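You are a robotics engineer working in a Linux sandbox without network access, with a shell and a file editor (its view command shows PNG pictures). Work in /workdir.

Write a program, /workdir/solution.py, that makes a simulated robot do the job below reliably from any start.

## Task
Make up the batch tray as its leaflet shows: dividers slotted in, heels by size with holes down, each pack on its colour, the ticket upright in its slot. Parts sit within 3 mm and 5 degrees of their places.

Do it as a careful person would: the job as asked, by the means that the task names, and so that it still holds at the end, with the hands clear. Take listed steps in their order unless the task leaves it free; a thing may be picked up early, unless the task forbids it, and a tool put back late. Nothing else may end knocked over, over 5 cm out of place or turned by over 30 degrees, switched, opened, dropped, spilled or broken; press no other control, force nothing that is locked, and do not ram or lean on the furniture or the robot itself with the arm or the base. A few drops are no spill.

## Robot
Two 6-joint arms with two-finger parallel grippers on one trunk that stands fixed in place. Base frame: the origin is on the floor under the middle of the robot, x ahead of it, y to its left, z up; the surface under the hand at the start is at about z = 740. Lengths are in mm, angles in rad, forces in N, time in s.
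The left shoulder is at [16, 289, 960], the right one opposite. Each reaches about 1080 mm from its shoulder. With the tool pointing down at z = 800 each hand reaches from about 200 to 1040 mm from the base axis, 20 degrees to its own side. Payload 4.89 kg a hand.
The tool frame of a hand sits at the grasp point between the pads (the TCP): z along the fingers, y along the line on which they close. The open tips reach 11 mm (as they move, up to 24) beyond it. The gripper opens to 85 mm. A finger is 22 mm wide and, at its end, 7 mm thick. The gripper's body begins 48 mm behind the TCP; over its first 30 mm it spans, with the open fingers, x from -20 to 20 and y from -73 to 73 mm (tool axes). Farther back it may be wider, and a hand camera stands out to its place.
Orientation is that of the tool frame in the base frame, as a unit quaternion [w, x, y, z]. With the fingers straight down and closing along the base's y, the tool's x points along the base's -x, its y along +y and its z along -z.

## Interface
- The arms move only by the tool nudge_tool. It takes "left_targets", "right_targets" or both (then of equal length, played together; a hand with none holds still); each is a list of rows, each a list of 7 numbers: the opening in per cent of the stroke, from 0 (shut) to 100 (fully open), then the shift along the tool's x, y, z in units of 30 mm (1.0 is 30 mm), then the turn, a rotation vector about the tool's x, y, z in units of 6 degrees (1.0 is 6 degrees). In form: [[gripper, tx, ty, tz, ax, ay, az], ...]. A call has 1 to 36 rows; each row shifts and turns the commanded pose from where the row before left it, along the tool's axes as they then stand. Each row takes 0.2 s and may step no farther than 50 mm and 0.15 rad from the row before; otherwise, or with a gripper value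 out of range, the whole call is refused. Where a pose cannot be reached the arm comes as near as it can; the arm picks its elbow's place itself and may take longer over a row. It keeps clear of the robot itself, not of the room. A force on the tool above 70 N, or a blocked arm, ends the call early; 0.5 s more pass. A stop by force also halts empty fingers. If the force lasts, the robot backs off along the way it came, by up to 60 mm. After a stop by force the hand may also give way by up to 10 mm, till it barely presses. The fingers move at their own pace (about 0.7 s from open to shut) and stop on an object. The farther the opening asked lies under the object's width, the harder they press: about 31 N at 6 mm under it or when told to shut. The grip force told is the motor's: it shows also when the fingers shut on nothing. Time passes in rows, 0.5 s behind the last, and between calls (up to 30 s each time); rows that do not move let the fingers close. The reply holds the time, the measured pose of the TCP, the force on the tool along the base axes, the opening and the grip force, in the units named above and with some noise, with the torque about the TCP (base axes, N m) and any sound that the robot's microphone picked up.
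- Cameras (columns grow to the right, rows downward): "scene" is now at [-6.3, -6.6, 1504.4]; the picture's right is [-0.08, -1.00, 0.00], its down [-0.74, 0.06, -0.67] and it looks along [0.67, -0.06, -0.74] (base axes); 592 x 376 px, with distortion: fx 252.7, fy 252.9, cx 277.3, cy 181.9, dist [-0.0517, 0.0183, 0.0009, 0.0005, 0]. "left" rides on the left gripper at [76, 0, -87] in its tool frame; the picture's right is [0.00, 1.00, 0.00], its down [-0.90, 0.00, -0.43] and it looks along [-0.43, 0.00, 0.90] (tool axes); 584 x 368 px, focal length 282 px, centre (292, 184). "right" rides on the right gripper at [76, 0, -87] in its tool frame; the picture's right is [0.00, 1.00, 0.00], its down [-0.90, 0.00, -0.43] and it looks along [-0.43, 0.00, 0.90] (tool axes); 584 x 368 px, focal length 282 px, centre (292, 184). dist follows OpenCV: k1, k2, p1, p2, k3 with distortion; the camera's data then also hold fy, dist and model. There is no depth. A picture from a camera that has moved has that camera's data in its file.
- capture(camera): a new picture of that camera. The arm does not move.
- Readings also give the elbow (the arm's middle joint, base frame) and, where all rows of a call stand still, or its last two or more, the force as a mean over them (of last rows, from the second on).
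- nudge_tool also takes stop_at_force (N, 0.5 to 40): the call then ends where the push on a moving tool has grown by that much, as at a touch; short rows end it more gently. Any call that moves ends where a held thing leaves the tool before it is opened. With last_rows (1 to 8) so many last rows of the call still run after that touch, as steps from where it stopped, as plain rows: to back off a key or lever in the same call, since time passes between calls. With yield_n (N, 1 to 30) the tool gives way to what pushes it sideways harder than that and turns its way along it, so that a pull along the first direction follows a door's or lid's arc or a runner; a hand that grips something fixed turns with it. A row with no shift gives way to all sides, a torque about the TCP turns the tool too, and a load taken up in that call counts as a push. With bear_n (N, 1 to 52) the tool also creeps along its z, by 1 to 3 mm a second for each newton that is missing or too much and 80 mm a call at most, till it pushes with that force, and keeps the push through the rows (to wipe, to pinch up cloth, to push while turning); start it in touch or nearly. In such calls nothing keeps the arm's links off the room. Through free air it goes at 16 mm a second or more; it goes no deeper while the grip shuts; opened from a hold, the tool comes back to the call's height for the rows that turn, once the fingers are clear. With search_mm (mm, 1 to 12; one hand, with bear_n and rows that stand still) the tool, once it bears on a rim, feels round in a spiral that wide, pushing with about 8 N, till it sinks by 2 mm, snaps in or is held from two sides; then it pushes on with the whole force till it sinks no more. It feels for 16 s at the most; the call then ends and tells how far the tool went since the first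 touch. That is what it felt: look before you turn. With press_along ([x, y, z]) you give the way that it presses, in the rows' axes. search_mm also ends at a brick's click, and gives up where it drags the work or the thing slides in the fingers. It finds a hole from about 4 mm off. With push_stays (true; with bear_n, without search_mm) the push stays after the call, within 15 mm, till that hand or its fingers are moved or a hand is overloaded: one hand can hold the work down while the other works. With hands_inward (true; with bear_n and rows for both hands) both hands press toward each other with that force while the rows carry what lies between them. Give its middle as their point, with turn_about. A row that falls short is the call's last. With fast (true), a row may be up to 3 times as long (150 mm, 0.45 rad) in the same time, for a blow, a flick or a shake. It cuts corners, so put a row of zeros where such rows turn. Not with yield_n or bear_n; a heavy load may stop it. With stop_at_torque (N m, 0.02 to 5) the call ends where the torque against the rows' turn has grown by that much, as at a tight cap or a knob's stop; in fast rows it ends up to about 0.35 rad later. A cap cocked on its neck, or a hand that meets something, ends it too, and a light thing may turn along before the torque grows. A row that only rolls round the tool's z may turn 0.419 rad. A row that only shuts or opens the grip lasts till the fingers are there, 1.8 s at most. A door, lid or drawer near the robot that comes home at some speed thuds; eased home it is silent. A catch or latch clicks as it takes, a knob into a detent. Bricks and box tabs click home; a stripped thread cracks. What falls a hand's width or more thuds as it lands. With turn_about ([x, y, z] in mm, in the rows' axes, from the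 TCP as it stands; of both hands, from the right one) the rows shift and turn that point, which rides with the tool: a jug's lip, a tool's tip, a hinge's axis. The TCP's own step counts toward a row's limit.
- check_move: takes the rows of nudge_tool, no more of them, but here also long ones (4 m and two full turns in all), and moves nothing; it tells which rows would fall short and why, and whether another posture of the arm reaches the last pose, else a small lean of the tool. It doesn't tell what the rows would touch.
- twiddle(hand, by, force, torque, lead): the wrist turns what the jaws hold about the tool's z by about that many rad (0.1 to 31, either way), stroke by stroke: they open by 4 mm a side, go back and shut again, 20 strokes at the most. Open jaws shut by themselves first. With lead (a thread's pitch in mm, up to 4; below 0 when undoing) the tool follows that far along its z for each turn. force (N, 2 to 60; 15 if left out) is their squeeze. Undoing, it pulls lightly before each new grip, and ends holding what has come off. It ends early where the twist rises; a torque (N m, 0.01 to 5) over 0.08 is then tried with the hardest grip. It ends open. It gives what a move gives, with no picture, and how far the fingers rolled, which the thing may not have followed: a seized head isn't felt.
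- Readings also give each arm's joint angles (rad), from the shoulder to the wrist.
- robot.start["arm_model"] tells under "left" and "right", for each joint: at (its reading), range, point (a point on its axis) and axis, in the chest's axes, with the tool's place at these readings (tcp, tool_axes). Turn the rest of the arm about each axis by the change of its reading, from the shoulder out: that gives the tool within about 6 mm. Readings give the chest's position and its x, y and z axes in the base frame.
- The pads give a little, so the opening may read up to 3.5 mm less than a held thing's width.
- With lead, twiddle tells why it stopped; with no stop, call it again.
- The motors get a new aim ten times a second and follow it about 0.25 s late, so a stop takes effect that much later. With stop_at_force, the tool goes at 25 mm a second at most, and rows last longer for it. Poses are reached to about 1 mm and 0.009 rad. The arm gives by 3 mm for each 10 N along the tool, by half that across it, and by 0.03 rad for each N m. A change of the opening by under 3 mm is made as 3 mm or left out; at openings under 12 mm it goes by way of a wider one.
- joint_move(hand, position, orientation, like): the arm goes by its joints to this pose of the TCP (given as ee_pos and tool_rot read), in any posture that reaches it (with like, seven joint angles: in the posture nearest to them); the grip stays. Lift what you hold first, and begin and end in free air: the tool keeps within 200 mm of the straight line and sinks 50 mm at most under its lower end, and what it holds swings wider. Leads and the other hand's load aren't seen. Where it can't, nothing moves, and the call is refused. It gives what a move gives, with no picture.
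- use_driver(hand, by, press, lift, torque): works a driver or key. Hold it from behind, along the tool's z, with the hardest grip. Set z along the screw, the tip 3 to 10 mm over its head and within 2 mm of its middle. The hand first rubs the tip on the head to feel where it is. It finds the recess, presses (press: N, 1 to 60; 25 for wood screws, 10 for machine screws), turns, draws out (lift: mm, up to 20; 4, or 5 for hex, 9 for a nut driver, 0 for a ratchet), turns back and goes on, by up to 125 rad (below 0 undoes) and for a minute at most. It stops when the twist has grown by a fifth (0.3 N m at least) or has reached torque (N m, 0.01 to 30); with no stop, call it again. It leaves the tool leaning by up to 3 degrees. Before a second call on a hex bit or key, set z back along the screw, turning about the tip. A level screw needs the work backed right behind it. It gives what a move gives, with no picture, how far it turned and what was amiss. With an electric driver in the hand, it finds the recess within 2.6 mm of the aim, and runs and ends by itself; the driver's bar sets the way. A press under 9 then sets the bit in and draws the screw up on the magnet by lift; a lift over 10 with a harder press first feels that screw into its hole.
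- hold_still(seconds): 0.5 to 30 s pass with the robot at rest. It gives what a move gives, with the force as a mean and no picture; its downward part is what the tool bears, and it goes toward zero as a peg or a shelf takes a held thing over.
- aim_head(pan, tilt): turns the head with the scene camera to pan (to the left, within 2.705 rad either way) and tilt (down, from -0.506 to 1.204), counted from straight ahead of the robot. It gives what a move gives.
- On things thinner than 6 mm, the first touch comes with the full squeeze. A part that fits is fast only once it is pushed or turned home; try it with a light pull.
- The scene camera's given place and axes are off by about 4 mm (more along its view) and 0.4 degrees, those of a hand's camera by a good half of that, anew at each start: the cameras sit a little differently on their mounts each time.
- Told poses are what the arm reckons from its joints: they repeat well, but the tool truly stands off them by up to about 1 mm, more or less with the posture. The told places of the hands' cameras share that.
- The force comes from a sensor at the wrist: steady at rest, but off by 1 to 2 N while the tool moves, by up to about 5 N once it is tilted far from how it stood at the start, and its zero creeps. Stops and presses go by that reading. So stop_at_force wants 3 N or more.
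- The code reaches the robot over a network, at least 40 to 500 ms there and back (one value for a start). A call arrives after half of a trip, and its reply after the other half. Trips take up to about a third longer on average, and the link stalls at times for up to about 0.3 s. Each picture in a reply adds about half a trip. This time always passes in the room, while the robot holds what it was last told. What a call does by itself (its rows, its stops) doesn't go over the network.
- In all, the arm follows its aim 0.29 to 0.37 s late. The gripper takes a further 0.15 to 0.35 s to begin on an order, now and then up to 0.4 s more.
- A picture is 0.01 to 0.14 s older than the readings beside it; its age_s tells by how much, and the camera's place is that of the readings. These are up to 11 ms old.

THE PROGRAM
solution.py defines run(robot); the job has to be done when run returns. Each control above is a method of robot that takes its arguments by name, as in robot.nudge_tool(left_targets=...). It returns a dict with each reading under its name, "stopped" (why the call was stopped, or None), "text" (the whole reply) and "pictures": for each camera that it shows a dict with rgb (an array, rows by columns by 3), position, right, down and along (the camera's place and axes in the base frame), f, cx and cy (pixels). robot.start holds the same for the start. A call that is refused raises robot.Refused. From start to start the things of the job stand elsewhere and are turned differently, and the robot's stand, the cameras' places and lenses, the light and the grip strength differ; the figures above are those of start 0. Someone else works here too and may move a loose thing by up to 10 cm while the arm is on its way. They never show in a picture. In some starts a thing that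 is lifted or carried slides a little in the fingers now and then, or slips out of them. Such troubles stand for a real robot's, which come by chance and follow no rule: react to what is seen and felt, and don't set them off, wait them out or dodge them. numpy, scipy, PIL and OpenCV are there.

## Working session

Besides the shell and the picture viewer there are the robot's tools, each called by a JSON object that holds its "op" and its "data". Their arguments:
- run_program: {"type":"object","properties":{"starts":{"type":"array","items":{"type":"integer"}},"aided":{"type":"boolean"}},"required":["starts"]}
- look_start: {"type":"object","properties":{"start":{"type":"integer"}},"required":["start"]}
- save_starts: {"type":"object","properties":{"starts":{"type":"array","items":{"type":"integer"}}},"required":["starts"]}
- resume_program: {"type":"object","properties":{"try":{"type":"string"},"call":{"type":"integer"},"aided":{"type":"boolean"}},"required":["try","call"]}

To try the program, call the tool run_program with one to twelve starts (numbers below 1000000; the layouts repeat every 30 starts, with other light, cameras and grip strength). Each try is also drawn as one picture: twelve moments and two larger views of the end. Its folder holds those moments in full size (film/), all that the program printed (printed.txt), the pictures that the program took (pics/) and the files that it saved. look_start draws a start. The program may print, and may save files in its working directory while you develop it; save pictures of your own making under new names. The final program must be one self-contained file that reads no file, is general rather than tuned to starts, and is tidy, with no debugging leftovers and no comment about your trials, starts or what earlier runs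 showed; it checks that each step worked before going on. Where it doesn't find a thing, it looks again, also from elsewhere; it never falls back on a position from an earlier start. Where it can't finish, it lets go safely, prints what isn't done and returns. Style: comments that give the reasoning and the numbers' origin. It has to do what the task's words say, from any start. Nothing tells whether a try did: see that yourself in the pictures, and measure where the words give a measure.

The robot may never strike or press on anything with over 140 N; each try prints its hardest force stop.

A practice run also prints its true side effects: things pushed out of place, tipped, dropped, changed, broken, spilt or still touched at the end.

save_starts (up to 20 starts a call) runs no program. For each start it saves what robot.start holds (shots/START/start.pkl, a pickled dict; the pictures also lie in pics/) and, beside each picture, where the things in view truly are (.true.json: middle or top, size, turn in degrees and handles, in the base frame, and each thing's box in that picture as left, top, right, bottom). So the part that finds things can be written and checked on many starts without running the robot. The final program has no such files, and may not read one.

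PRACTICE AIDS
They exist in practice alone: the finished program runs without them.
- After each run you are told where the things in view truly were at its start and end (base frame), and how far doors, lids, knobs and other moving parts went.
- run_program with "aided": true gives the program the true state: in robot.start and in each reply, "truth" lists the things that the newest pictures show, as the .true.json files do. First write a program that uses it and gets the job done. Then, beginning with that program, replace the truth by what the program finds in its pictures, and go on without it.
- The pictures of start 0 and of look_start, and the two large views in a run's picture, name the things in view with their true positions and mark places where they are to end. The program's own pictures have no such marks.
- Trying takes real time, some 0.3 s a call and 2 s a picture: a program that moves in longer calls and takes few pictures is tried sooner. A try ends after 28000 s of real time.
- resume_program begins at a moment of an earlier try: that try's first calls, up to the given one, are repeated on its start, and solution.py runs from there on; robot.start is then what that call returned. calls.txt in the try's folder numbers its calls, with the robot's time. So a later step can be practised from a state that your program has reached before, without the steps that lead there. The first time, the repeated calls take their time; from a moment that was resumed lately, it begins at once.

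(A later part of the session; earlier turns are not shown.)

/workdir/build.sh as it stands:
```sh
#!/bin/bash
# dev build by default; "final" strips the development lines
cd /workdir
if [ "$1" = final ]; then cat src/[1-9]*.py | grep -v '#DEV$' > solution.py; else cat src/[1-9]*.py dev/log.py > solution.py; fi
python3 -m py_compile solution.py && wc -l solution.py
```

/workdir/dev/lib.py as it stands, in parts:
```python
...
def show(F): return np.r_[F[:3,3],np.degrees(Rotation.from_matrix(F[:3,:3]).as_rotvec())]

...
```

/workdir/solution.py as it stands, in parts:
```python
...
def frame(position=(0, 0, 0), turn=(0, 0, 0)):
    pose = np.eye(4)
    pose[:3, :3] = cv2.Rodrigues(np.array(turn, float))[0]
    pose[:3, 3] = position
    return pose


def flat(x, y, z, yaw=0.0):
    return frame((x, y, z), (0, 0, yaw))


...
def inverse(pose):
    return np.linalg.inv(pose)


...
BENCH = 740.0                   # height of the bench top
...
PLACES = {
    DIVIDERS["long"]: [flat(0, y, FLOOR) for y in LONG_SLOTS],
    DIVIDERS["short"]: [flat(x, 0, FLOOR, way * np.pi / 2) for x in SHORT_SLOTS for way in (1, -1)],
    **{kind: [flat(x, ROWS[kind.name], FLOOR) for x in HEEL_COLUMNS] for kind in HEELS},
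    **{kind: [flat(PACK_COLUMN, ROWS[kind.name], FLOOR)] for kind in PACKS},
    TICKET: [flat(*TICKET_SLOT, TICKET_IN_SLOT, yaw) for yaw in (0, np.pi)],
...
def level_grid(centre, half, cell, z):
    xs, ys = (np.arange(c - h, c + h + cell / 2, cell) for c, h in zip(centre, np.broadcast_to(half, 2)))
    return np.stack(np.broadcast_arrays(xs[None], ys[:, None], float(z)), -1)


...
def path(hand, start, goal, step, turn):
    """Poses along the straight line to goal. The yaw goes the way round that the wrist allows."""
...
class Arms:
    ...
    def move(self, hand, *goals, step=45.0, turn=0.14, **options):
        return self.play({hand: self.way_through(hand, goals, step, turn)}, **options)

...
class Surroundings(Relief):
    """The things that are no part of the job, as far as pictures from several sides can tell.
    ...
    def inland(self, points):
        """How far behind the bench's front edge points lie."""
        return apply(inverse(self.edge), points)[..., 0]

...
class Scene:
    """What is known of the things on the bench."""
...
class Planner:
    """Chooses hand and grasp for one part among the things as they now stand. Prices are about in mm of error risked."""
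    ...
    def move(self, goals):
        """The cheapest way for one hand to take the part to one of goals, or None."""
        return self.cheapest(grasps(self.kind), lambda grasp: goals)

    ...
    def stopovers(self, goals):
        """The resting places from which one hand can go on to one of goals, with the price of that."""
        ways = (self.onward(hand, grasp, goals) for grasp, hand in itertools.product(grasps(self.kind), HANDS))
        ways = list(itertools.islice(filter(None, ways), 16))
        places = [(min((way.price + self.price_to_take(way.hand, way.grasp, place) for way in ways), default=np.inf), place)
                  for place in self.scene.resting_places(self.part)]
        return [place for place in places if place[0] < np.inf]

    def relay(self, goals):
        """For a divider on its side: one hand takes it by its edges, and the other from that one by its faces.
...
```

View /workdir/runs/075_start3060/film.png

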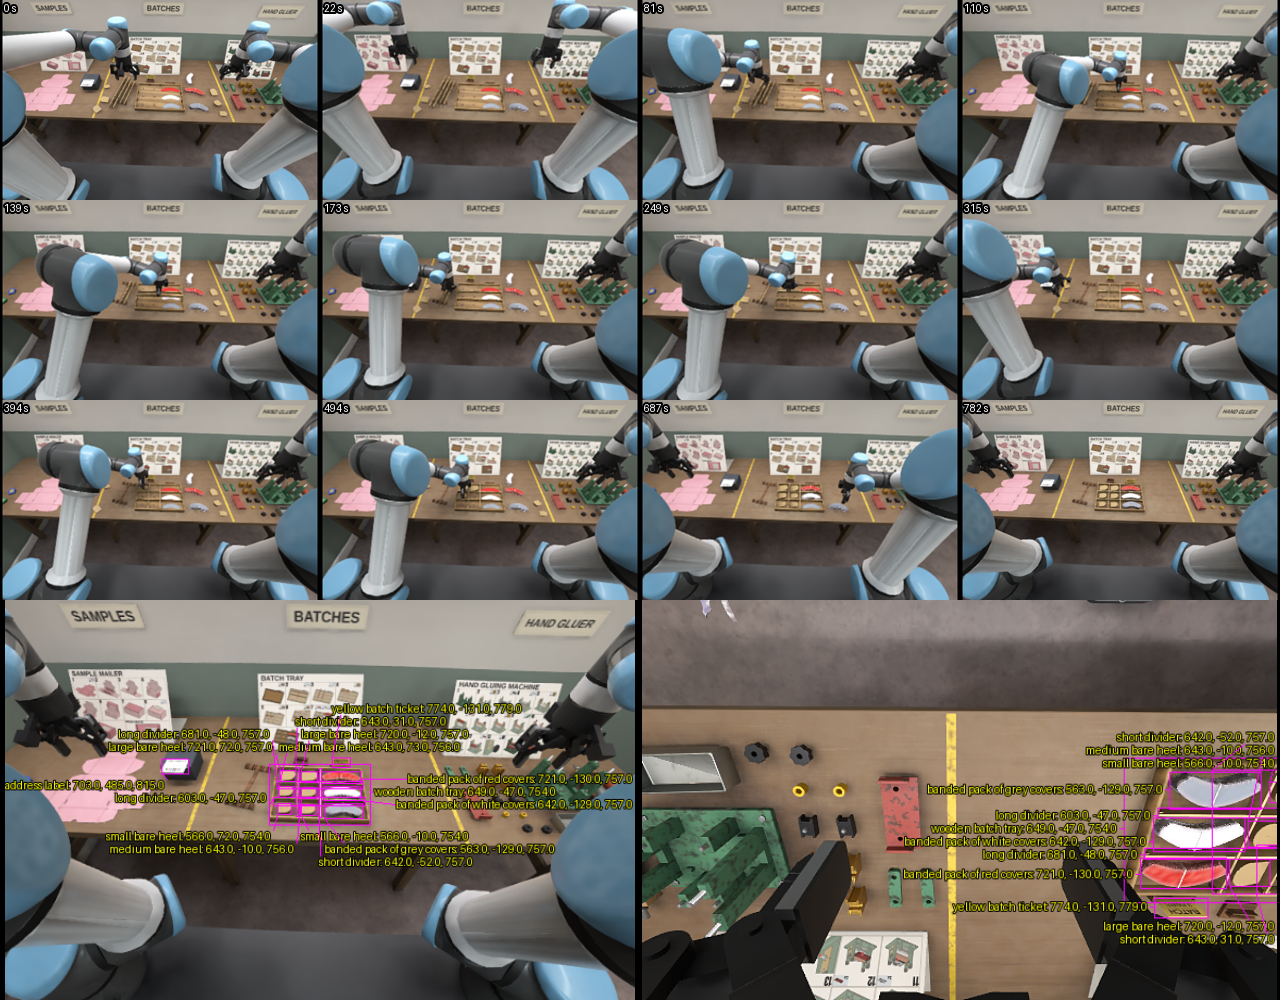

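```bash
cd /workdir && sed -n 1,60p src/2_shapes.py; echo ------; cat dev/resume2.py; echo ------; cat dev/resume.py; echo -----; cat dev/drop.py dev/drop2.py; ls runs/074_start3051 | head -40; grep -n "TROUBLE" runs/074_start3051/log.txt | head -8
```

```text
# ----------------------------------------------------------------------------------- shapes
# All sizes were measured on close pictures of the parts. The tray's frame lies on the bench under
# the middle of its inside: x along its length toward the packs, y toward the ticket's slot.
# A part's frame lies in the middle of its underside and is parallel to the tray's once it is in.

BENCH = 740.0                   # height of the bench top
FLOOR, RIM = 6.0, 28.0          # the tray's floor and the top of its walls, over the bench
INSIDE = (160.0, 117.0)         # half length and half width between the walls
WALL = 8.0
ROWS = {"large": 78.0, "medium": 0.0, "small": -78.0, "red": 78.0, "white": 0.0, "grey": -78.0}
HEEL_COLUMNS = (-119.0, -37.0)
PACK_COLUMN = 82.0
LONG_SLOTS, SHORT_SLOTS = (39.0, -39.0), (-78.0, 4.0)   # the long dividers are notched at SHORT_SLOTS
TICKET_SLOT = (82.0, 132.0)
RIB = (6.2, 6.5)                # how far the ribs beside a divider's slot reach from the wall and from the slot's middle

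DIVIDER_LENGTH = {"long": 318.8, "short": 232.8}
DIVIDER_THICKNESS, DIVIDER_HEIGHT = 4.0, 22.0
NOTCH = [(-4.3, 0), (-2.4, 3.5), (-2.4, 11), (2.4, 11), (2.4, 3.5), (4.3, 0)]      # along the edge, depth
TICKET_SIZE = (66.0, 2.0, 55.0)
TICKET_IN_STAND, TICKET_IN_SLOT = 8.0, 12.0     # heights of its lower edge over the bench
RACK = (("short", -45.0), ("short", -15.0), ("long", 15.0), ("long", 45.0))     # across the rack
HEEL_SIZE = {"large": (60.0, 51.0, 17.2), "medium": (53.0, 45.0, 14.9), "small": (46.0, 39.0, 12.3)}
HEEL_SLOPE = 0.158              # the top rises toward the round back; the third size is its middle
HEEL_WIDEST = 0.103             # so many lengths behind the middle
HEEL_TAPER = 0.92               # the size of the underside, which has the holes, against that of the top
PACK_HEIGHT = 21.5
# The top cover is 0.85 mm larger all round than the printed patch, and lies a little askew on its stack.
TOP_COVER = {"red": (1.0, 0.2, 0.35 * DEG), "white": (-0.3, -1.0, 0.55 * DEG), "grey": (1.1, 0.6, -1.5 * DEG)}

# Right halves of the coloured patches, from the hollow side to the bulging side.
PACK_HALF = {
    "red": [(0, -12.1), (8, -12.5), (19.4, -14.2), (51.3, -22.6), (57, -23.5), (59.2, -22.8),
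            (63, -19.1), (68.3, -15.5), (70.5, -12), (71.5, -7.5), (70.3, -3.9), (66.7, -0.9),
            (55, 6.7), (38.5, 15.4), (30.5, 18.6), (20.5, 21.7), (8, 23.7), (0, 24.2)],
    "white": [(0, -12.2), (6, -12.3), (15.4, -13.7), (27.8, -16.7), (49, -23), (53.3, -23.5),
              (54.8, -22.9), (58, -18.6), (64, -15.1), (66.3, -10.5), (67, -5), (62.9, -1.1), (55, 4.8),
              (45.3, 10.8), (36.3, 15.5), (28.1, 18.9), (19.1, 21.9), (9.4, 23.7), (0, 24.1)],
    "grey": [(0, -12.2), (5.3, -12.3), (15.9, -14.1), (44.8, -22.8), (48.7, -23.1), (52.7, -18.6),
             (58.9, -15.3), (61.3, -11), (62.1, -5.5), (58.6, -1.6), (50.8, 4.6), (42.9, 10),
             (30.6, 16.8), (17.5, 21.4), (9.6, 23.1), (0, 23.7)],
}

# The letters printed in the heels' cells, clockwise, so that the bright floor is on the left.
LETTER = {
    "large": [(8.8, -11.2), (-7.8, -11.2), (-7.8, 11.3), (-3.5, 11.3), (-3.5, -7.5), (8.8, -7.5)],
    "medium": [(-9.7, -9.1), (-9.7, 9.5), (-4.5, 9.5), (-0.1, -4), (4.3, 9.5), (9.4, 9.5), (9.4, -9.1),
               (6.2, -9.1), (6.2, 4.8), (1.2, -9.1), (-1.2, -9.1), (-6.5, 4.8), (-6.5, -9.1)],
    "small": [(-6.3, -10.2), (-9, -7.8), (-9.7, -5.4), (-6, -4.8), (-3.3, -7.6), (0.9, -8.1),
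              (3.9, -7.3), (5.2, -4.6), (2.9, -2.1), (-4.2, -0.3), (-7.5, 1.5), (-8.9, 4.7),
              (-8.2, 8.5), (-5.5, 10.7), (-1.9, 11.6), (3.7, 11.3), (6.4, 10.2), (8.3, 6.8),
              (4.9, 5.9), (2.6, 8.2), (-1.2, 8.7), (-3.8, 7.8), (-4.8, 5.4), (-2.9, 3.2), (4.4, 1.4),
              (7.7, -0.3), (9.4, -4.5), (8.6, -7.9), (6, -10.2), (2.9, -11.2), (-2.8, -11.2)],
}

# What an edge looks like: brighter on its left, an outline that may step either way, or a thin
# dark line. ABSENT marks where a BRIGHT_LEFT edge must not go on: in a notch or past an end.
BRIGHT_LEFT, OUTLINE, LINE, ABSENT = range(4)

------
import sys,os,pickle,base64,zlib,glob,subprocess
os.chdir('/workdir'); subprocess.run(['./build.sh'],stdout=subprocess.DEVNULL)
D={74.1:pickle.load(open('runs/067_start3042/s023.pkl','rb')),327.5:pickle.load(open('runs/067_start3042/s141.pkl','rb'))}
open('solution.py','a').write(f'''
import base64,zlib
_D=_pickle.loads(zlib.decompress(base64.b64decode({base64.b64encode(zlib.compress(pickle.dumps(D)))!r})))
def _work(self):
    t=min(_D,key=lambda t:abs(t-self.arms.reading['clock'])); d=_D[t]
    self.scene=s=Scene(d['tray']); s.rack,s.stand=d['rack'],d['stand']; self.arms.mount=d['mount']
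    s.surroundings=u=Surroundings.__new__(Surroundings); u.cell=4; u.heights,u.edge=d['sur']
    u.brink=u.inland(level_grid(u.ORIGIN + (u.EXTENT - 4) / 2, (u.EXTENT - 4) / 2, 4, BENCH))<-20
    for p,(pose,near,home) in zip(s.parts,d['parts']): p.pose,p.near,p.home=pose,near,home
    part=s.parts[d['index']]; log('EMULATED resume',part.kind)
    steps=self.steps()
    if t<100:
        part.lose(self.arms.pose('left')[:3,3]); self.undone=steps[:4]
    else:
        places=PLACES[part.kind][1:]
        self.undone=[(part,places)]+steps[6:]
        plan=Planner(s,part).move([(0,s.tray@places[0])]); part.lose(part.pose[:3,3])
        self.arms.load['right']=self.arms.width('right'); self.arms.opening['right']=44
        self.deliver(part,plan)
    while self.undone:
        self.bring(*self.undone[0]); self.undone.pop(0)
Job.work=_work
_r2=run
def run(robot):
    robot.start['pictures']={{h:dict(rgb=np.zeros(3)) for h in HANDS}}; _r2(robot)
''')
------
# usage: resume.py run:dumpcall ... (then resume at call dumpcall-1)
import sys,os,pickle,base64,zlib,glob,subprocess
os.chdir('/workdir'); subprocess.run(['./build.sh'],stdout=subprocess.DEVNULL); D={}
for a in sys.argv[1:]:
    r,c=a.split(':'); c=int(c)
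    t=[float(l.split()[1]) for l in open(f'runs/{r}/calls.txt') if l.split()[0]==str(c-1)][0]
    D[t]=pickle.load(open(f'runs/{r}/s{c:03d}.pkl','rb'))
open('solution.py','a').write(f'''
import base64,zlib
_D=_pickle.loads(zlib.decompress(base64.b64decode({base64.b64encode(zlib.compress(pickle.dumps(D)))!r})))
def _work(self):
    d=_D[min(_D,key=lambda t:abs(t-self.arms.reading['clock']))]
    self.scene=s=Scene(d['tray']); s.rack,s.stand=d['rack'],d['stand']; self.arms.mount=d['mount']
    s.surroundings=u=Surroundings.__new__(Surroundings); u.cell=4; u.heights,u.edge=d['sur']
    u.brink=u.inland(level_grid(u.ORIGIN + (u.EXTENT - 4) / 2, (u.EXTENT - 4) / 2, 4, BENCH))<-20
    for p,(pose,near,home) in zip(s.parts,d['parts']): p.pose,p.near,p.home=pose,near,home
    part=s.parts[d['index']]; log('EMULATED resume',part.kind)
    twins=[p for p in s.parts if p.kind is part.kind and p is not part]
    def free(): return [pl for pl in PLACES[part.kind] if not any(p.pose is not None and distance(p.pose,s.tray@pl)<8 for p in twins)]
    places=free(); share=len(PLACES[part.kind])//(1+len(twins))
    self.undone=[(part,places[:share])]+([(twins[0],places[share:])] if places[share:] else [])
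    self.bring(*self.undone[0])
Job.work=_work
''')
-----

# ---- emulated drops (development only)
DROP={'ticket':1}
ONLY=('divider','heel','pack','ticket')
ROWS_AT=(2,3,4,5,6,7,8,10)
_carry=Job.carry; _count=collections.Counter(); _sab=[None]
def _dropping(self,part,hand,grasp,end):
    f=part.kind.family
    if _count[id(part)]<DROP.get(f,0):
        _count[id(part)]+=1
        _sab[0]=ROWS_AT[int(abs(self.scene.tray[0,3]*1000+self.arms.reading['clock']*10))%len(ROWS_AT)]
    return _carry(self,part,hand,grasp,end)
Job.carry=_dropping
_get=_Spy.__getattr__
def _getattr(s,name):
    call=_get(s,name)
    if name!='nudge_tool' or _sab[0] is None: return call
    def sab(**k):
        n=_sab[0]; _sab[0]=None
        for key in k:
            if key.endswith('targets'):
                n=min(n,max(0,len(k[key])-3)); rows=(k[key]+[k[key][-1][:1]+[0]*6]*3)[:n+3]
                k[key]=[[min(100,r[0]+(22 if i>=n else 0))]+r[1:] for i,r in enumerate(rows)]
        log('  EMULATED DROP at row',n)
        return call(**k)
    return sab
_Spy.__getattr__=_getattr
_steps=Job.steps
Job.steps=lambda self:[s for s in _steps(self) if s[0].kind.family in ONLY]

DROP={'divider':1}
ONLY=('divider',)
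ROWS_AT=(0,1,1,2,2,3)
cal.pickle
calls.txt
film
film.png
log.txt
p002.pkl
p003.pkl
p005.pkl
p006.pkl
p008.pkl
p009.pkl
p012.pkl
p014.pkl
p016.pkl
p019.pkl
p021.pkl
p023.pkl
p025.pkl
p027.pkl
p029.pkl
p032.pkl
p033.pkl
p035.pkl
p036.pkl
p038.pkl
p039.pkl
p042.pkl
p044.pkl
p046.pkl
p049.pkl
p050.pkl
p052.pkl
p053.pkl
p055.pkl
p056.pkl
p059.pkl
p061.pkl
p063.pkl
p066.pkl
p067.pkl
71:TROUBLE the part has left the fingers
109:TROUBLE the part has left the fingers
147:TROUBLE the part has left the fingers
188:TROUBLE the part has left the fingers
195:TROUBLE there is no way to take the short divider
202:TROUBLE there is no way to take the short divider
209:TROUBLE there is no way to take the short divider
216:TROUBLE there is no way to take the short divider
```

```bash
cd /workdir && cat src/1_head.py src/4_arms.py; cat dev/log.py
```

```text
"""Make up the batch tray: dividers, heels, packs and ticket, in the leaflet's order.

Every thing is found by fitting a model of its edges to pictures of the hand cameras. Since loose
things can be moved meanwhile, a part is looked at right before it is taken, and the tray right
before the part goes in. The part is then measured where it lies, and corrected if it is off. One
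that is gone from its place or from the fingers is looked for and taken again, however it lies.

Lengths are in mm, angles in rad, forces in N; a pose is a 4 x 4 matrix in the base frame.
"""
import collections
import contextlib
import copy
import functools
import itertools

import cv2
import numpy as np
from scipy import ndimage
from scipy.spatial import ConvexHull
from scipy.spatial.transform import Rotation

DEG = np.pi / 180
HANDS = ("left", "right")
SIDE = {"left": 1, "right": -1}
OTHER = {"left": "right", "right": "left"}


# ------------------------------------------------------------------------------------ poses

def frame(position=(0, 0, 0), turn=(0, 0, 0)):
    pose = np.eye(4)
    pose[:3, :3] = cv2.Rodrigues(np.array(turn, float))[0]
    pose[:3, 3] = position
    return pose


def flat(x, y, z, yaw=0.0):
    return frame((x, y, z), (0, 0, yaw))


def pitched(angle):
    return frame(turn=(0, angle, 0))


def raised(pose, height):
    return frame((0, 0, height)) @ pose


def inverse(pose):
    return np.linalg.inv(pose)


def apply(pose, points):
    return np.asarray(points, float) @ pose[:3, :3].T + pose[:3, 3]


def offset(a, b):
    """Shift and rotation vector that lead from pose a to pose b, in a's axes."""
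    step = inverse(a) @ b
    return np.r_[step[:3, 3], Rotation.from_matrix(step[:3, :3]).as_rotvec()]


def distance(a, b):
    return np.linalg.norm(a[:2, 3] - b[:2, 3])


def yaw_of(pose):
    return np.arctan2(pose[1, 0], pose[0, 0])


def is_level(pose):
    return pose[2, 2] > np.cos(0.5 * DEG)


def wrap(angle):
    return (angle + np.pi) % (2 * np.pi) - np.pi


def corners(xs, ys, zs):
    return np.array(list(itertools.product(xs, ys, zs)), float)


# ------------------------------------------------------------------------------------- arms

STROKE = 85.0
DOWN = frame(turn=(0, np.pi, 0))        # fingers down, the camera toward -x
CAMERA_IN_TOOL = np.array([76.0, 0.0, -87.9])
CAMERA_TILT = 25.5 * DEG
# From robot.start["arm_model"]: where each arm's first axis stands, its two long links, how far the
# wrist lies to the side of them and ahead of them, and the length from the wrist to the TCP.
ARM_BASE = (60.0, 420.0, 960.0)
UPPER_ARM, FOREARM = 425.0, 392.0
WRIST_ASIDE, WRIST_AHEAD, TOOL_LENGTH = 134.0, 100.0, 242.0
ROLL_LIMIT = 3.054


class Trouble(Exception):
    """A step did not work."""


class Cornered(Trouble):
    """The fingers cannot get at a part."""


class Dropped(Trouble):
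    def __init__(self, point):
        super().__init__("the part has left the fingers")
        self.point = point


class Posture:
    """How an arm stands, elbow up, with its tool at a pose."""

    def __init__(self, hand, pose):
        base, axis = np.multiply(ARM_BASE, (1, SIDE[hand], 1)), pose[:3, 2]
        wrist = pose[:3, 3] - TOOL_LENGTH * axis
        self.radius = np.linalg.norm((wrist - base)[:2])
        self.heading = (np.arctan2(*(wrist - base)[1::-1])
                        + SIDE[hand] * np.arcsin(min(1.0, WRIST_ASIDE / self.radius)))
        aside = np.array([-np.sin(self.heading), np.cos(self.heading), 0])
        ahead = np.cross(axis, aside)
        ahead /= np.linalg.norm(ahead)
        self.knuckle = wrist - WRIST_AHEAD * ahead
        self.stretch = np.linalg.norm(self.knuckle + SIDE[hand] * WRIST_ASIDE * aside - base)
        self.roll = np.arctan2(np.cross(ahead, pose[:3, 0]) @ axis, -ahead @ pose[:3, 0])

    def possible(self, spare=0.0):
        """With a little in hand at full stretch and at the wrist's stop, and not folded onto itself."""
        return (self.stretch < UPPER_ARM + FOREARM - 6 - spare and abs(self.roll) < ROLL_LIMIT - 0.06
                and self.radius > 280)


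def drawn_in(hand, pose):
    """The pose, shifted toward the arm's base as far as it has to be for the arm to reach it."""
    inward = np.r_[np.multiply(ARM_BASE, (1, SIDE[hand], 1))[:2] - pose[:2, 3], 0]
    while Posture(hand, pose).stretch > UPPER_ARM + FOREARM - 6:
        pose = frame(0.002 * inward) @ pose
    return pose


def lean_and_yaw(pose):
    """A tool's turn as a yaw about the vertical, followed by a lean about a level axis."""
    axis = np.cross((0, 0, -1), pose[:3, 2])
    sine = np.linalg.norm(axis)
    lean = axis * np.arctan2(sine, -pose[2, 2]) / max(sine, 1e-9)
    return lean, yaw_of(frame(turn=-lean) @ pose @ DOWN)


def path(hand, start, goal, step, turn):
    """Poses along the straight line to goal. The yaw goes the way round that the wrist allows."""
    (lean0, yaw0), (lean1, yaw1) = lean_and_yaw(start), lean_and_yaw(goal)
    a, b = Posture(hand, start), Posture(hand, goal)
    swing = b.roll - a.roll + b.heading - a.heading
    swing += wrap(yaw1 - yaw0 - swing)
    shift = goal[:3, 3] - start[:3, 3]
    count = int(max(np.linalg.norm(shift) / step, (abs(swing) + np.linalg.norm(lean1 - lean0)) / turn)) + 1
    return [frame(start[:3, 3] + t * shift, lean0 + t * (lean1 - lean0)) @ flat(0, 0, 0, yaw0 + t * swing) @ DOWN
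            for t in np.arange(1, count + 1) / count]


def camera_at(position, yaw, pitch):
    """The tool pose that puts the hand camera there, looking pitch ahead of straight down."""
    return flat(*position, yaw) @ pitched(CAMERA_TILT - pitch) @ DOWN @ frame(-CAMERA_IN_TOOL)


def camera_on(target, reach, yaw, slant):
    """Look at target from reach away, slant off the vertical. It shows above the fingers in the picture."""
    ray = np.array([np.sin(slant) * np.cos(yaw), np.sin(slant) * np.sin(yaw), -np.cos(slant)])
    return camera_at(target - reach * ray, yaw, slant + 10 * DEG)


class Arms:
    """Moves the hands to poses in the base frame and takes their pictures."""

    def __init__(self, robot):
        self.robot, self.reading = robot, robot.start
        self.aim = {hand: self.pose(hand) for hand in HANDS}    # where nudge_tool's next rows start from
        self.opening = {hand: STROKE for hand in HANDS}
        self.load = {hand: None for hand in HANDS}      # the width of what a hand holds
        self.mount = {hand: np.zeros(6) for hand in HANDS}
        # A picture's median is mostly 80 to 150. In an overexposed camera, white spills over its edge by up to 1.5 px.
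        self.spill = {hand: np.interp(np.median(robot.start["pictures"][hand]["rgb"]), (150, 200), (0, 1.5)) for hand in HANDS}

    def pose(self, hand):
        w, x, y, z = self.reading[f"{hand}_tool_rot"]
        return frame(self.reading[f"{hand}_ee_pos"], Rotation.from_quat([x, y, z, w]).as_rotvec())

    def width(self, hand):
        return self.reading[f"{hand}_gripper_width"]

    def rows(self, hand, way):
        steps = [offset(a, b) / np.repeat([30, 6 * DEG], 3) for a, b in zip([self.aim[hand]] + way, way)]
        return [[100 * self.opening[hand] / STROKE] + step.tolist() for step in steps]

    def way_through(self, hand, goals, step, turn):
        return [pose for start, goal in zip((self.aim[hand],) + goals, goals) for pose in path(hand, start, goal, step, turn)]

    def reaches(self, hand, *goals):
        """Ask the robot, which also knows where an arm would meet the trunk."""
        rows = self.rows(hand, self.way_through(hand, goals, 150.0, 0.4))
        return "every row is in reach" in self.robot.check_move(**{f"{hand}_targets": rows})["text"]

    def play(self, poses, **options):
        """Run each hand through its list of poses. Returns why that was stopped, if it was."""
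        count = max(map(len, poses.values()))
        rows = {hand: self.rows(hand, way + way[-1:] * (count - len(way))) for hand, way in poses.items()}
        for first in range(0, count, 36):
            try:
                self.reading = self.robot.nudge_tool(
                    **{f"{hand}_targets": rows[hand][first:first + 36] for hand in rows}, **options)
            except self.robot.Refused as refusal:
                self.aim = {hand: self.pose(hand) for hand in HANDS}
                raise Trouble(f"a move was refused ({refusal})") from None
            # A row that falls short ends the call too, but only the text tells of it.
            stop = self.reading["stopped"] or ("out of reach" if "out of reach" in self.reading["text"] else None)
            if stop:
                break
        for hand, way in poses.items():
            # A pose is reached to about a millimetre, so a reading only pulls the reckoned aim part of
            # the way. After a stop, or where the arm fell short, the reading is all there is.
            miss = offset(way[-1], self.pose(hand))
            lost = stop or "bear_n" in options or np.linalg.norm(miss[:3]) > 4 or np.linalg.norm(miss[3:]) > 2 * DEG
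            miss *= 1.0 if lost else 0.0 if options else 0.3
            self.aim[hand] = way[-1] @ frame(miss[:3], miss[3:])
        for hand in HANDS:
            if self.load[hand] and not self.grips(hand, self.load[hand]):
                self.load[hand] = None
                raise Dropped(self.pose(hand)[:3, 3])
        return stop

    def grips(self, hand, width):
        """Empty fingers go on to the opening asked, 7 mm under the width; on a thing they stop at most 3.5 mm under it."""
        stop = self.reading["stopped"] or ""
        return max(0.7, width - 5) < self.width(hand) < width + 3 and not ("left the tool" in stop and f"{hand} hand" in stop)

    def move(self, hand, *goals, step=45.0, turn=0.14, **options):
        return self.play({hand: self.way_through(hand, goals, step, turn)}, **options)

    def move_both(self, goals):
        return self.play({hand: path(hand, self.aim[hand], goal, 45.0, 0.14) for hand, goal in goals.items()})

    def grip(self, hand, opening):
        """Set the fingers and wait for them."""
        self.opening[hand] = float(np.clip(opening, 0, STROKE))
        self.play({hand: [self.aim[hand]] * 3})

    def shut_on(self, hand, width):
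        """Grip a thing of that width with the full squeeze. Returns whether it is there."""
        self.grip(hand, width - 7)
        if self.grips(hand, width):
            self.load[hand] = self.width(hand)
        return bool(self.load[hand])

    def let_go(self, hand, margin):
        width, self.load[hand] = self.load[hand] or self.width(hand), None
        self.grip(hand, width + margin)

    def view(self, hand):
        view = View(hand, self.robot.capture(camera=hand)["pictures"][hand], self.mount[hand], self.spill[hand])
        for other in HANDS:
            for body in finger_bodies(self.width(other)) + (HAND_BODIES if other != hand else []):
                view.hide(apply(self.pose(other), body))
        return view


# ---- development wrapper (not part of the solution)
import pickle as _pickle
np.set_printoptions(suppress=True, precision=2, linewidth=200)
def show(F): return np.r_[F[:3,3],np.degrees(Rotation.from_matrix(F[:3,:3]).as_rotvec())]
def showd(a,b): return offset(a,b)/[1,1,1,DEG,DEG,DEG]
_LOG=open('log.txt','w')
def log(*a): print(*a,file=_LOG,flush=True)
class _Spy:
    def __init__(s,r): s.r=r; s.start=r.start; s.Refused=r.Refused; s.n=0; s.last=r.start; s.truth=r.start.get('truth')
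    def __getattr__(s,name):
        def call(**k):
            out=getattr(s.r,name)(**k); s.n+=1; s.truth=out.get('truth',s.truth)
            if name=='capture':
                h=k['camera']; log(f'  #{s.n} picture {h}')
                _pickle.dump(dict(pic={a:b for a,b in out['pictures'][h].items() if a!='rgb'},hand=h,truth=out.get('truth'),read={a:b for a,b in s.last.items() if a!='pictures'}),open(f'p{s.n:03d}.pkl','wb'))
            elif 'clock' in out:
                s.last=out
                if 'out of reach' in out['text']: log(f'  #{s.n} SHORT',[l for l in out['text'].split('\n') if 'out of reach' in l])
                if out['stopped'] or 'heard' in out['text'] or 'sound' in out['text']: log(f'  #{s.n} t={out["clock"]} stopped:',out['stopped'],[l for l in out['text'].split('\n') if 'heard' in l or 'sound' in l])
            return out
        return call
def true_error(arms,kind,pose):
    T=arms.robot.truth
    if not T: return ''
    c=pose@frame((0,0,kind.height/2))
    L=[t for t in T if all(w in t['name'] for w in str(kind).split()) and 'stand' not in t['name']]
    if not L: return 'TRUE unseen'
    t=min(L,key=lambda t:np.linalg.norm(c[:3,3]-t['centre']))
    d=c[:3,:3].T@(t['centre']-c[:3,3])
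    return 'TRUE-est %s yaw %.1f tilt %s'%(np.round(d,1),wrap(t['yaw']*DEG-yaw_of(c))/DEG,t['tilt'])
_run=run
def run(robot): _run(_Spy(robot))
def dump(job,part):
    s=job.scene; u=s.surroundings
    _pickle.dump(dict(tray=s.tray,rack=s.rack,stand=s.stand,sur=u and (u.heights,u.edge),mount=job.arms.mount,index=s.parts.index(part),
        parts=[(p.pose,p.near,p.home) for p in s.parts]),open(f's{job.arms.robot.n:03d}.pkl','wb'))
```

```bash
cd /workdir && cat src/5_scene.py; sed -n 180,200p runs/074_start3051/log.txt; ls runs/074_start3051/s*.pkl | head -30
```

```text
# ------------------------------------------------------------------------------------ scene

# A part's own model agrees by 0.8 to 1, in a glare by less, and one of the next size by 0.6 at most.
LIKELY, SURE, CERTAIN = 0.55, 0.68, 0.83
YAW_STEP = {"heel": 15 * DEG, "pack": 6 * DEG, "divider": 2 * DEG}      # 4 to 7 mm at the ends


class Relief:
    """Heights over the bench, on a grid of cell mm."""

    ORIGIN, EXTENT = np.array([200.0, -800.0]), np.array([1100, 1600])

    def __init__(self, cell=1):
        self.cell, self.heights = cell, np.zeros(self.EXTENT[::-1] // cell, np.uint8)

    def draw(self, tops):
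        """Add things by their upper outlines, each a millimetre wider for the error of sight and hand."""
        for top in sorted(tops, key=lambda top: top[:, 2].max()):
            polygon = [np.round((top[:, :2] - self.ORIGIN) * 16).astype(np.int32)]
            height = int(max(0, round(top[:, 2].max() - BENCH)))
            cv2.fillPoly(self.heights, polygon, height, shift=4)
            cv2.polylines(self.heights, polygon, True, height, 2, shift=4)
        return self

    def cells(self, points):
        cells = np.clip(np.round((points[..., :2] - self.ORIGIN) / self.cell).astype(int), 0, self.EXTENT // self.cell - 1)
        return cells[..., 1], cells[..., 0]

    def depths(self, points):
        """How far under the surface each point lies."""
        return BENCH + self.heights[self.cells(points)] - points[..., 2]

    def lift_needed(self, pose, points):
        return float(self.depths(apply(pose, points)).max())


class Surroundings(Relief):
    """The things that are no part of the job, as far as pictures from several sides can tell.

    Where a pixel shows the bench or a known thing, its whole ray is free of them. What no picture
    clears that way, and has more of the same under it, is taken for solid.
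    """

    def __init__(self, views, known):
        super().__init__(cell=4)
        masks = [self.bench_pixels(view, known) for view in views]
        grid = level_grid(self.ORIGIN + (self.EXTENT - self.cell) / 2, (self.EXTENT - self.cell) / 2, self.cell, BENCH)

        def cleared(height):
            return np.any([view.sample(view.project(grid + (0, 0, height))[0], mask) for view, mask in zip(views, masks)], 0)

        # The bench's front edge is the only one a metre long that runs across between the robot and the tray.
        line = Model().trace([(0, -500, 0), (0, 500, 0)], OUTLINE, 5.0, closed=False)
        found = Sweep(views, (480, 0), (200, 2), 500, cell=4.0).likeliest(
            line, frame((0, 0, BENCH)), np.arange(-10, 10, 0.5) * DEG, count=4)
        _, self.edge = best_fit(views, line, found, spread=(10, 0, 0, 0, 0, 0.01))
        log('edge', _, show(self.edge))  #DEV
        self.brink = self.inland(grid) < -20        # the cells that are well beyond it
        solid = ndimage.binary_opening(~cleared(4) & (self.inland(grid) > 20))
        # Low down it may overhang its foot by up to 28 mm, as a label does that sticks out of a printer.
        within = ndimage.distance_transform_edt(~solid) * self.cell <= 28
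        for height in range(4, 255, 10):
            unseen = ~cleared(height)
            solid = ndimage.binary_dilation(solid, iterations=2, mask=unseen & within & (height < 100)) & unseen
            self.heights[solid] = min(255, height + 8)

    @staticmethod
    def bench_pixels(view, known):
        """Wood, tape and board are about as warm in colour as the bench; steel, plastic and paper are not."""
        red, green, blue = np.moveaxis(np.log(cv2.GaussianBlur(view.image, (0, 0), 0.8) + 8), 2, 0)
        # Red burns out first. In wood it lies about as far over green as green does over blue.
        full_red = np.where(view.image[..., 0] > BURNT, np.maximum(red, 1.8 * green - 0.8 * blue), red)
        over_blue, over_green = np.median(view.colours(level_grid((700, 0), (200, 520), 10, BENCH).reshape(-1, 3),
                                                       np.dstack([full_red - blue, full_red - green])), 0)
        mask = ((full_red - blue > over_blue - 0.2) & (red - green < over_green + 0.2)).astype(np.uint8)
        for points in known:
            view.paint(mask, points, 1, margin=4)
        # The drawings on the leaflets have the same colours, but they are islands.
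        _, labels, boxes, _ = cv2.connectedComponentsWithStats(cv2.erode(mask & view.free, np.ones((3, 3))))
        return ((labels > 0) & (boxes[labels, 4] > 5000)).astype(np.uint8)

    def inland(self, points):
        """How far behind the bench's front edge points lie."""
        return apply(inverse(self.edge), points)[..., 0]

    def doubt(self, pose, points):
        """The share of the points that may be in a strange thing."""
        points = apply(pose, points)
        return float(np.mean(self.depths(points) > np.maximum(0, BENCH + 1 - points[:, 2])))


class Part:
    def __init__(self, kind):
        self.kind = kind
        self.pose = None        # while it is in a hand or has to be looked for
        self.near = None        # a point near which to look for it
        self.home = None        # where it last stood in its holder or lay on the bench
        self.missed = None      # where the hand that came to take it has just failed to see it
        self.shunned = []       # tool poses at which the hand met something on the way to it
        self.slides = 0         # how often it has been slid since it was last lifted
        self.ruled_out = []     # points round which it was looked for in vain

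    def lose(self, near):
        self.pose, self.near = None, near


class Scene:
    """What is known of the things on the bench."""

    def __init__(self, tray):
        self.tray, self.rack, self.stand, self.surroundings = tray, None, None, None
        kinds = 2 * list(DIVIDERS.values()) + 2 * HEELS + PACKS + [TICKET]
        self.parts = [Part(kind) for kind in kinds]

    def over_tray(self, pose):
        x, y = (inverse(self.tray) @ pose)[:2, 3]
        return abs(x) < INSIDE[0] + WALL and -INSIDE[1] - WALL < y < TICKET_SLOT[1] + 4

    def known(self, without=None):
        return [part for part in self.parts if part.pose is not None and part is not without]

    def contents(self):
        return [part for part in self.known() if self.over_tray(part.pose)]

    def tray_model(self, dividers=True):
        return tray_model([(part.kind, inverse(self.tray) @ part.pose) for part in self.contents()], dividers)

    def move_tray(self, tray):
        for part in self.contents():
            part.pose = tray @ inverse(self.tray) @ part.pose
        self.tray = tray

    def settle(self, part, pose):
        """Note where a part is. If it stands as it did at first, its holder is there too."""
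        part.pose, part.ruled_out = pose, []
        if is_level(pose) and abs(pose[2, 3] - BENCH - part.kind.rest) < 1 and not self.over_tray(pose):
            part.home = pose
            if part.kind is TICKET:
                self.stand = raised(pose, -TICKET_IN_STAND)

    def tops(self, without=None):
        """The upper outlines of all known things but one."""
        x, y = INSIDE
        tray = [(rectangle(x, y), FLOOR), (rectangle(38.5, 7) + TICKET_SLOT, RIM)]
        for way in (1, -1):
            tray += [(rectangle(WALL / 2, y + WALL) + (way * (x + WALL / 2), 0), RIM),
                     (rectangle(x, WALL / 2) + (0, way * (y + WALL / 2)), RIM)]
            tray += [(rectangle(*RIB[::-1]) + (slot, way * y), RIM) for slot in SHORT_SLOTS]
            tray += [(rectangle(*RIB) + (way * x, slot), RIM) for slot in LONG_SLOTS]
        rack = [(rectangle(12, 55) + (95, 0), 15), (rectangle(12, 55) - (95, 0), 15), (rectangle(83, 8), 5)]
        stand = [(rectangle(30, 20), 8), (rectangle(22, 7), 22)]
        tops = [apply(pose, at_height(*shape)) for pose, shapes in ((self.tray, tray), (self.rack, rack), (self.stand, stand))
                if pose is not None for shape in shapes]
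        for part in self.known(without):
            heights = np.linspace(part.kind.height, 0, 1 if is_level(part.pose) else 8)
            tops += [apply(part.pose, at_height(part.kind.outline, z)) for z in heights]
        return tops

    def relief(self, without=None):
        return Relief().draw(self.tops(without))

    def resting_places(self, part):
        """Level spots with room all round, on the bench or on the tray's floor, where a part can wait."""
        if part.kind is TICKET:
            return []
        relief, outline = self.relief(without=part), grown(part.kind.outline, 5.0)
        ring = along(np.r_[outline, outline[:1]], 3.0)[0]
        room = at_height(np.r_[ring, ring / 2], 0)
        columns = HEEL_COLUMNS + (0, 45, PACK_COLUMN, 119) + tuple(way * x for x in range(220, 420, 45) for way in (1, -1))
        places = []
        for x, y, yaw in itertools.product(columns, (-78, 0, 78, 195), np.arange(0, 360, 45) * DEG):
            pose = self.tray @ flat(x, y, 0, yaw)
            points = apply(pose, room)
            ground = relief.depths(points)
            if (np.ptp(ground) < 0.5 and ground.max() < FLOOR + 0.5 and self.surroundings.inland(points).min() > 10
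                    and not self.surroundings.doubt(pose, room)):
                places.append(raised(pose, ground.max()))
        return places

    # ---- finding parts in pictures

    def best_sighting(self, part, views, poses, **options):
        """The best fit from those starting poses that is no other part and no drawing on a leaflet."""
        kind = part.kind
        taken = [(other.pose @ other.kind.middle)[:3, 3] for other in self.known(without=part)]
        siblings = [other for other in HEELS + PACKS if other.family == kind.family and other is not kind]
        relief = self.relief(without=part)
        screen = relief if options.get("spread") in (TUMBLED, ON_EDGE) else None
        options = {"least": 0.5, **options}
        fits = [fit(views, kind.model(pose).among(screen), pose, **options) for pose in poses]
        for score, pose in by_score(fits):
            middle = (pose @ kind.middle)[:3, 3]
            if (score > 0 and all(np.linalg.norm(middle - point) > 9 for point in taken)
                    and all(np.linalg.norm((middle - point)[:2]) > 10 for point in part.ruled_out)
                    and np.mean(relief.depths(apply(pose, kind.body)) > 4) < 0.6
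                    and (kind.model(pose) is not TICKET.upright or stands_yellow(views, pose))
                    and not (self.surroundings and self.surroundings.doubt(pose, kind.body) > 0.6)
                    and all(fit(views, other.model(pose).among(screen), pose, **options)[0] < score for other in siblings)):
                return score, pose
        return 0.0, None

    def sighting(self, part, views, poses, **options):
        """A divider's long edges fit anywhere along it and any way round, so its ends and notches get a second round."""
        kind = part.kind
        score, pose = self.best_sighting(part, views, poses, **options)
        if not (score and kind.family == "divider"):
            return score, pose
        turns = [(0, 0, 0), (0, 0, np.pi)] + [(np.pi, 0, 0), (0, np.pi, 0)] * (kind.model(pose) is not kind.upright)
        poses = [pose @ kind.middle @ frame((x, 0, 0), turn) @ inverse(kind.middle) for x in range(-60, 61, 5) for turn in turns]
        return self.best_sighting(part, views, poses, **options)

    def find_upright(self, part, sweep):
        """Look for a part that stands on the bench or in its holder as at first, or on the tray's floor."""
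        kind, views = part.kind, sweep.views
        if kind is TICKET:
            spots = [spot for spot in yellow_spots(views, [kind.rest + 32]) if sweep.covers(spot)]
            # It is the same on both faces, so half a turn covers all ways for it to stand.
            edges = sweep.likeliest(kind.upright, frame((0, 0, BENCH + kind.rest)), np.arange(-180, 0, 6) * DEG, count=60)
            poses = [pose for pose in edges if any(distance(pose, frame(spot)) < 45 for spot in spots)]
            poses += [flat(x, y, BENCH + kind.rest, yaw * DEG) for x, y, _ in spots for yaw in range(-165, 0, 30)]
            poses.append(self.tray @ PLACES[TICKET][0])
            score, pose = self.best_sighting(part, views, poses, spread=STANDING, reaches=(12, 8, 5, 3, 2, 1))
            return score, kind.straightened(pose) if score else None
        yaws, poses = np.arange(0, 2 * np.pi, YAW_STEP[kind.family]), []
        for z in {0, kind.rest, FLOOR}:
            poses += [pose for pose in sweep.likeliest(kind.upright, frame((0, 0, BENCH + z)), yaws, count=14)
                      if z in ((FLOOR,) if self.over_tray(pose) else (0, kind.rest))]
        return self.sighting(part, views, poses)

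    def find_tumbled(self, part, sweep):
        """Look for a part that has fallen, and may lie aslant on other things."""
        kind, views, relief = part.kind, sweep.views, self.relief(without=part)

        def possible(pose):
            """It can neither be sunk in other things nor float over them."""
            depths = relief.depths(apply(pose, kind.body))
            return np.mean(depths > 7) < 0.3 and depths.max() > -9

        def swept(turns, model=None):
            poses, yaws = [], np.arange(0, 2 * np.pi, YAW_STEP[kind.family])
            for turn, height in itertools.product(turns, range(1, int(RIM) + 1, 9)):
                stance = turn @ inverse(kind.middle)
                stance = raised(stance, BENCH + height - apply(stance, kind.body)[:, 2].min())
                likely = sweep.likeliest(model or kind.model(turn), stance, yaws, count=20, most_points=45)
                poses += itertools.islice(filter(possible, likely), 4)
            return poses

        def best_of(poses, spread):
            # One picture, or one long edge, can be matched by a piece of wall. The ticket has its colour to tell it.
            return self.sighting(part, views, poses, spread=spread, reaches=(6, 4, 3, 2, 1, 1),
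                                 least=0.7 if kind.family == "divider" else 0.5, times=1 if kind is TICKET else 2)

        def rolled(*rolls):     # a divider is too long to slope much along its length
            return [pitched(pitch * DEG) @ frame(turn=(roll * DEG, 0, 0)) for pitch in (0, -3, 3, -6, 6, -10, 10) for roll in rolls]

        def tilted(*tilts):     # some 25 degrees apart
            return [frame(turn=tilt * DEG * np.array([np.cos(way), np.sin(way), 0])) for tilt in tilts
                    for way in np.linspace(0, 2 * np.pi, 1 if tilt == 0 else 16 if 35 < tilt < 140 else 8, endpoint=False)]

        if kind is TICKET:
            poses = yellow_cards(views, [spot for spot in yellow_spots(views, range(2, 60, 7)) if sweep.covers(spot)])
            # Flat on the bench it can be burnt out to white by a glare, but there its outline is plain.
            poses += [card @ TICKET_ON_CARD
                      for card in sweep.likeliest(CARD.upright, frame((0, 0, BENCH)), np.arange(0, 180, 8) * DEG, count=8)]
            score, pose = best_of(list(filter(possible, poses)), TUMBLED)
            return score, top_up(views, pose) if score else None
        if kind.family == "divider":
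            return by_score([best_of(swept(rolled(0)), ON_EDGE),
                             best_of(swept(rolled(90, -90, 50, -50, 130, -130)), TUMBLED)])[0]
        found = [best_of(swept(tilted(0, 15, 30, 48)), TUMBLED)]
        if kind.all_round and found[0][0] < CERTAIN:
            found.append(best_of(swept(tilted(22, 36, 51, 66, 84, 104, 126, 148, 171), kind.all_round), TUMBLED))
        return by_score(found)[0]
short divider t=552.9 at [804.99 339.47 746.     0.     0.    -0.05] off [ 36.38 228.8    0.     0.     0.    -0.38]
  plan Plan left price 4.6 grasp 0.0 to [ 4.  0.  6. 90.]
  #206 picture left
  look 0.99 [0.11 0.9  0.03] TRUE-est [-0.1 -0.4  0. ] yaw 0.0 tilt 0
  grip 4.1 of 4.0 opening 22 [-0.1, 1.0, 0.4]
  short by 0.1
  carry lifts [0 0 0 0 0 0 0 0 0]
  EMULATED DROP at row 2
TROUBLE the part has left the fingers
  #213 picture left
  #215 picture left
  #217 picture left
  upright short divider 0.95 [795.54 286.11 740.     0.     0.     0.18]
  found TRUE-est [ 0.5 -0.1  0. ] yaw -0.2 tilt 0
short divider t=577.4 at [795.54 286.11 740.     0.     0.     0.18] off [ 26.63 175.5   -6.     0.     0.    -0.14]
TROUBLE there is no way to take the short divider
  #219 picture left
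  #221 picture left
  #223 picture left
  upright short divider 0.96 [795.51 286.16 740.     0.     0.     0.17]
  found TRUE-est [ 0.5 -0.2  0. ] yaw -0.2 tilt 0
runs/074_start3051/s023.pkl
runs/074_start3051/s080.pkl
runs/074_start3051/s088.pkl
runs/074_start3051/s094.pkl
runs/074_start3051/s121.pkl
runs/074_start3051/s129.pkl
runs/074_start3051/s135.pkl
runs/074_start3051/s162.pkl
runs/074_start3051/s170.pkl
runs/074_start3051/s176.pkl
runs/074_start3051/s204.pkl
runs/074_start3051/s211.pkl
runs/074_start3051/s217.pkl
runs/074_start3051/s223.pkl
runs/074_start3051/s229.pkl
runs/074_start3051/s235.pkl
runs/074_start3051/s241.pkl
runs/074_start3051/s247.pkl
runs/074_start3051/s253.pkl
runs/074_start3051/s259.pkl
runs/074_start3051/s265.pkl
runs/074_start3051/s271.pkl
runs/074_start3051/s277.pkl
runs/074_start3051/s283.pkl
runs/074_start3051/s289.pkl
runs/074_start3051/s295.pkl
runs/074_start3051/s301.pkl
runs/074_start3051/s307.pkl
runs/074_start3051/s313.pkl
runs/074_start3051/s319.pkl
```

```bash
cd /workdir && ./build.sh && cp solution.py /tmp/soldev.py && cp dev/solution_075.py solution.py && cat > /tmp/corner.py <<'E'
import sys,os,pickle,time; os.chdir('/tmp'); sys.path.insert(0,'/tmp')
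from soldev import *
from multiprocessing import Pool
def load(f):
    d=pickle.load(open(f,'rb'))
    s=Scene(d['tray']); s.rack,s.stand=d['rack'],d['stand']
    s.surroundings=u=Surroundings.__new__(Surroundings); u.cell=4; u.heights,u.edge=d['sur']
    u.brink=u.inland(level_grid(u.ORIGIN + (u.EXTENT - 4) / 2, (u.EXTENT - 4) / 2, 4, BENCH))<-20
    for p,(pose,near,home) in zip(s.parts,d['parts']): p.pose,p.near,p.home=pose,near,home
    return s,s.parts[d['index']]
def test(a):
    lying,gap,dy=a
    s,p=load('/workdir/runs/074_start3051/s217.pkl'); k=p.kind
    half=11 if lying else 2
    p.pose=s.tray@flat(-168-gap-half,dy,2 if lying else 11,np.pi/2)@frame(turn=(lying*np.pi/2,0,0))@inverse(k.middle)
    pl=Planner(s,p); goals=[(0,s.tray@q) for q in PLACES[k][2:]]
    plan=pl.move(goals)
    if not plan:
        st=[(pr+10,q) for pr,q in pl.stopovers(goals)]
        plan=pl.move(st) or (lying and pl.relay(goals+st+[(20,p.home)]))
    return a,(round(plan.price) if plan else None)
if __name__=='__main__':
    s,p=load('/workdir/runs/074_start3051/s217.pkl'); print(show(inverse(s.tray)@p.pose), show(inverse(s.tray)@s.rack))
    with Pool(os.cpu_count()) as P:
        R=P.map(test,[(l,g,dy) for l in (0,1) for dy in (0,25) for g in (1,3,5,7,9,11,13,15,18,22,26)])
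    for r in R: print(r)
E
nproc; time python3 /tmp/corner.py
```

```text
2403 solution.py
2Traceback (most recent call last):
  File "/tmp/corner.py", line 23, in <module>
    s,p=load('/workdir/runs/074_start3051/s217.pkl'); print(show(inverse(s.tray)@p.pose), show(inverse(s.tray)@s.rack))
                                                                 ~~~~~~~~~~~~~~~^~~~~~~
ValueError: matmul: Input operand 1 does not have enough dimensions (has 0, gufunc core with signature (n?,k),(k,m?)->(n?,m?) requires 1)

real	0m0.568s
user	0m0.604s
sys	0m0.060s
```

```bash
cd /workdir && python3 - <<'E'
import pickle,glob
for f in sorted(glob.glob('runs/074_start3051/s*.pkl'))[9:]:
    d=pickle.load(open(f,'rb')); print(f,d['index'],d['parts'][d['index']][0] is not None, end='; ')
E
sed -i 's/print(show(inverse(s.tray)@p.pose), /print(/' /tmp/corner.py; time python3 /tmp/corner.py
```

```text
runs/074_start3051/s176.pkl 1 True; runs/074_start3051/s204.pkl 3 True; runs/074_start3051/s211.pkl 3 False; runs/074_start3051/s217.pkl 3 False; runs/074_start3051/s223.pkl 3 False; runs/074_start3051/s229.pkl 3 False; runs/074_start3051/s235.pkl 3 False; runs/074_start3051/s241.pkl 3 False; runs/074_start3051/s247.pkl 3 False; runs/074_start3051/s253.pkl 3 False; runs/074_start3051/s259.pkl 3 False; runs/074_start3051/s265.pkl 3 False; runs/074_start3051/s271.pkl 3 False; runs/074_start3051/s277.pkl 3 False; runs/074_start3051/s283.pkl 3 False; runs/074_start3051/s289.pkl 3 False; runs/074_start3051/s295.pkl 3 False; runs/074_start3051/s301.pkl 3 False; runs/074_start3051/s307.pkl 3 False; runs/074_start3051/s313.pkl 3 False; runs/074_start3051/s319.pkl 3 False; runs/074_start3051/s325.pkl 3 False; runs/074_start3051/s331.pkl 3 False; runs/074_start3051/s337.pkl 3 False; runs/074_start3051/s343.pkl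 3 False; runs/074_start3051/s349.pkl 3 False; [-239.8    36.48    0.      0.      0.     89.62]
((0, 1, 0), None)
((0, 3, 0), None)
((0, 5, 0), None)
((0, 7, 0), None)
((0, 9, 0), None)
((0, 11, 0), None)
((0, 13, 0), None)
((0, 15, 0), None)
((0, 18, 0), 8)
((0, 22, 0), 4)
((0, 26, 0), 4)
((0, 1, 25), None)
((0, 3, 25), None)
((0, 5, 25), None)
((0, 7, 25), None)
((0, 9, 25), None)
((0, 11, 25), None)
((0, 13, 25), None)
((0, 15, 25), None)
((0, 18, 25), 21)
((0, 22, 25), 5)
((0, 26, 25), 5)
((1, 1, 0), None)
((1, 3, 0), None)
((1, 5, 0), None)
((1, 7, 0), None)
((1, 9, 0), None)
((1, 11, 0), None)
((1, 13, 0), None)
((1, 15, 0), None)
((1, 18, 0), 19)
((1, 22, 0), 19)
((1, 26, 0), 19)
((1, 1, 25), None)
((1, 3, 25), None)
((1, 5, 25), None)
((1, 7, 25), None)
((1, 9, 25), None)
((1, 11, 25), None)
((1, 13, 25), None)
((1, 15, 25), None)
((1, 18, 25), 19)
((1, 22, 25), 19)
((1, 26, 25), 19)
real	0m45.043s
user	1m20.582s
sys	0m0.136s
```

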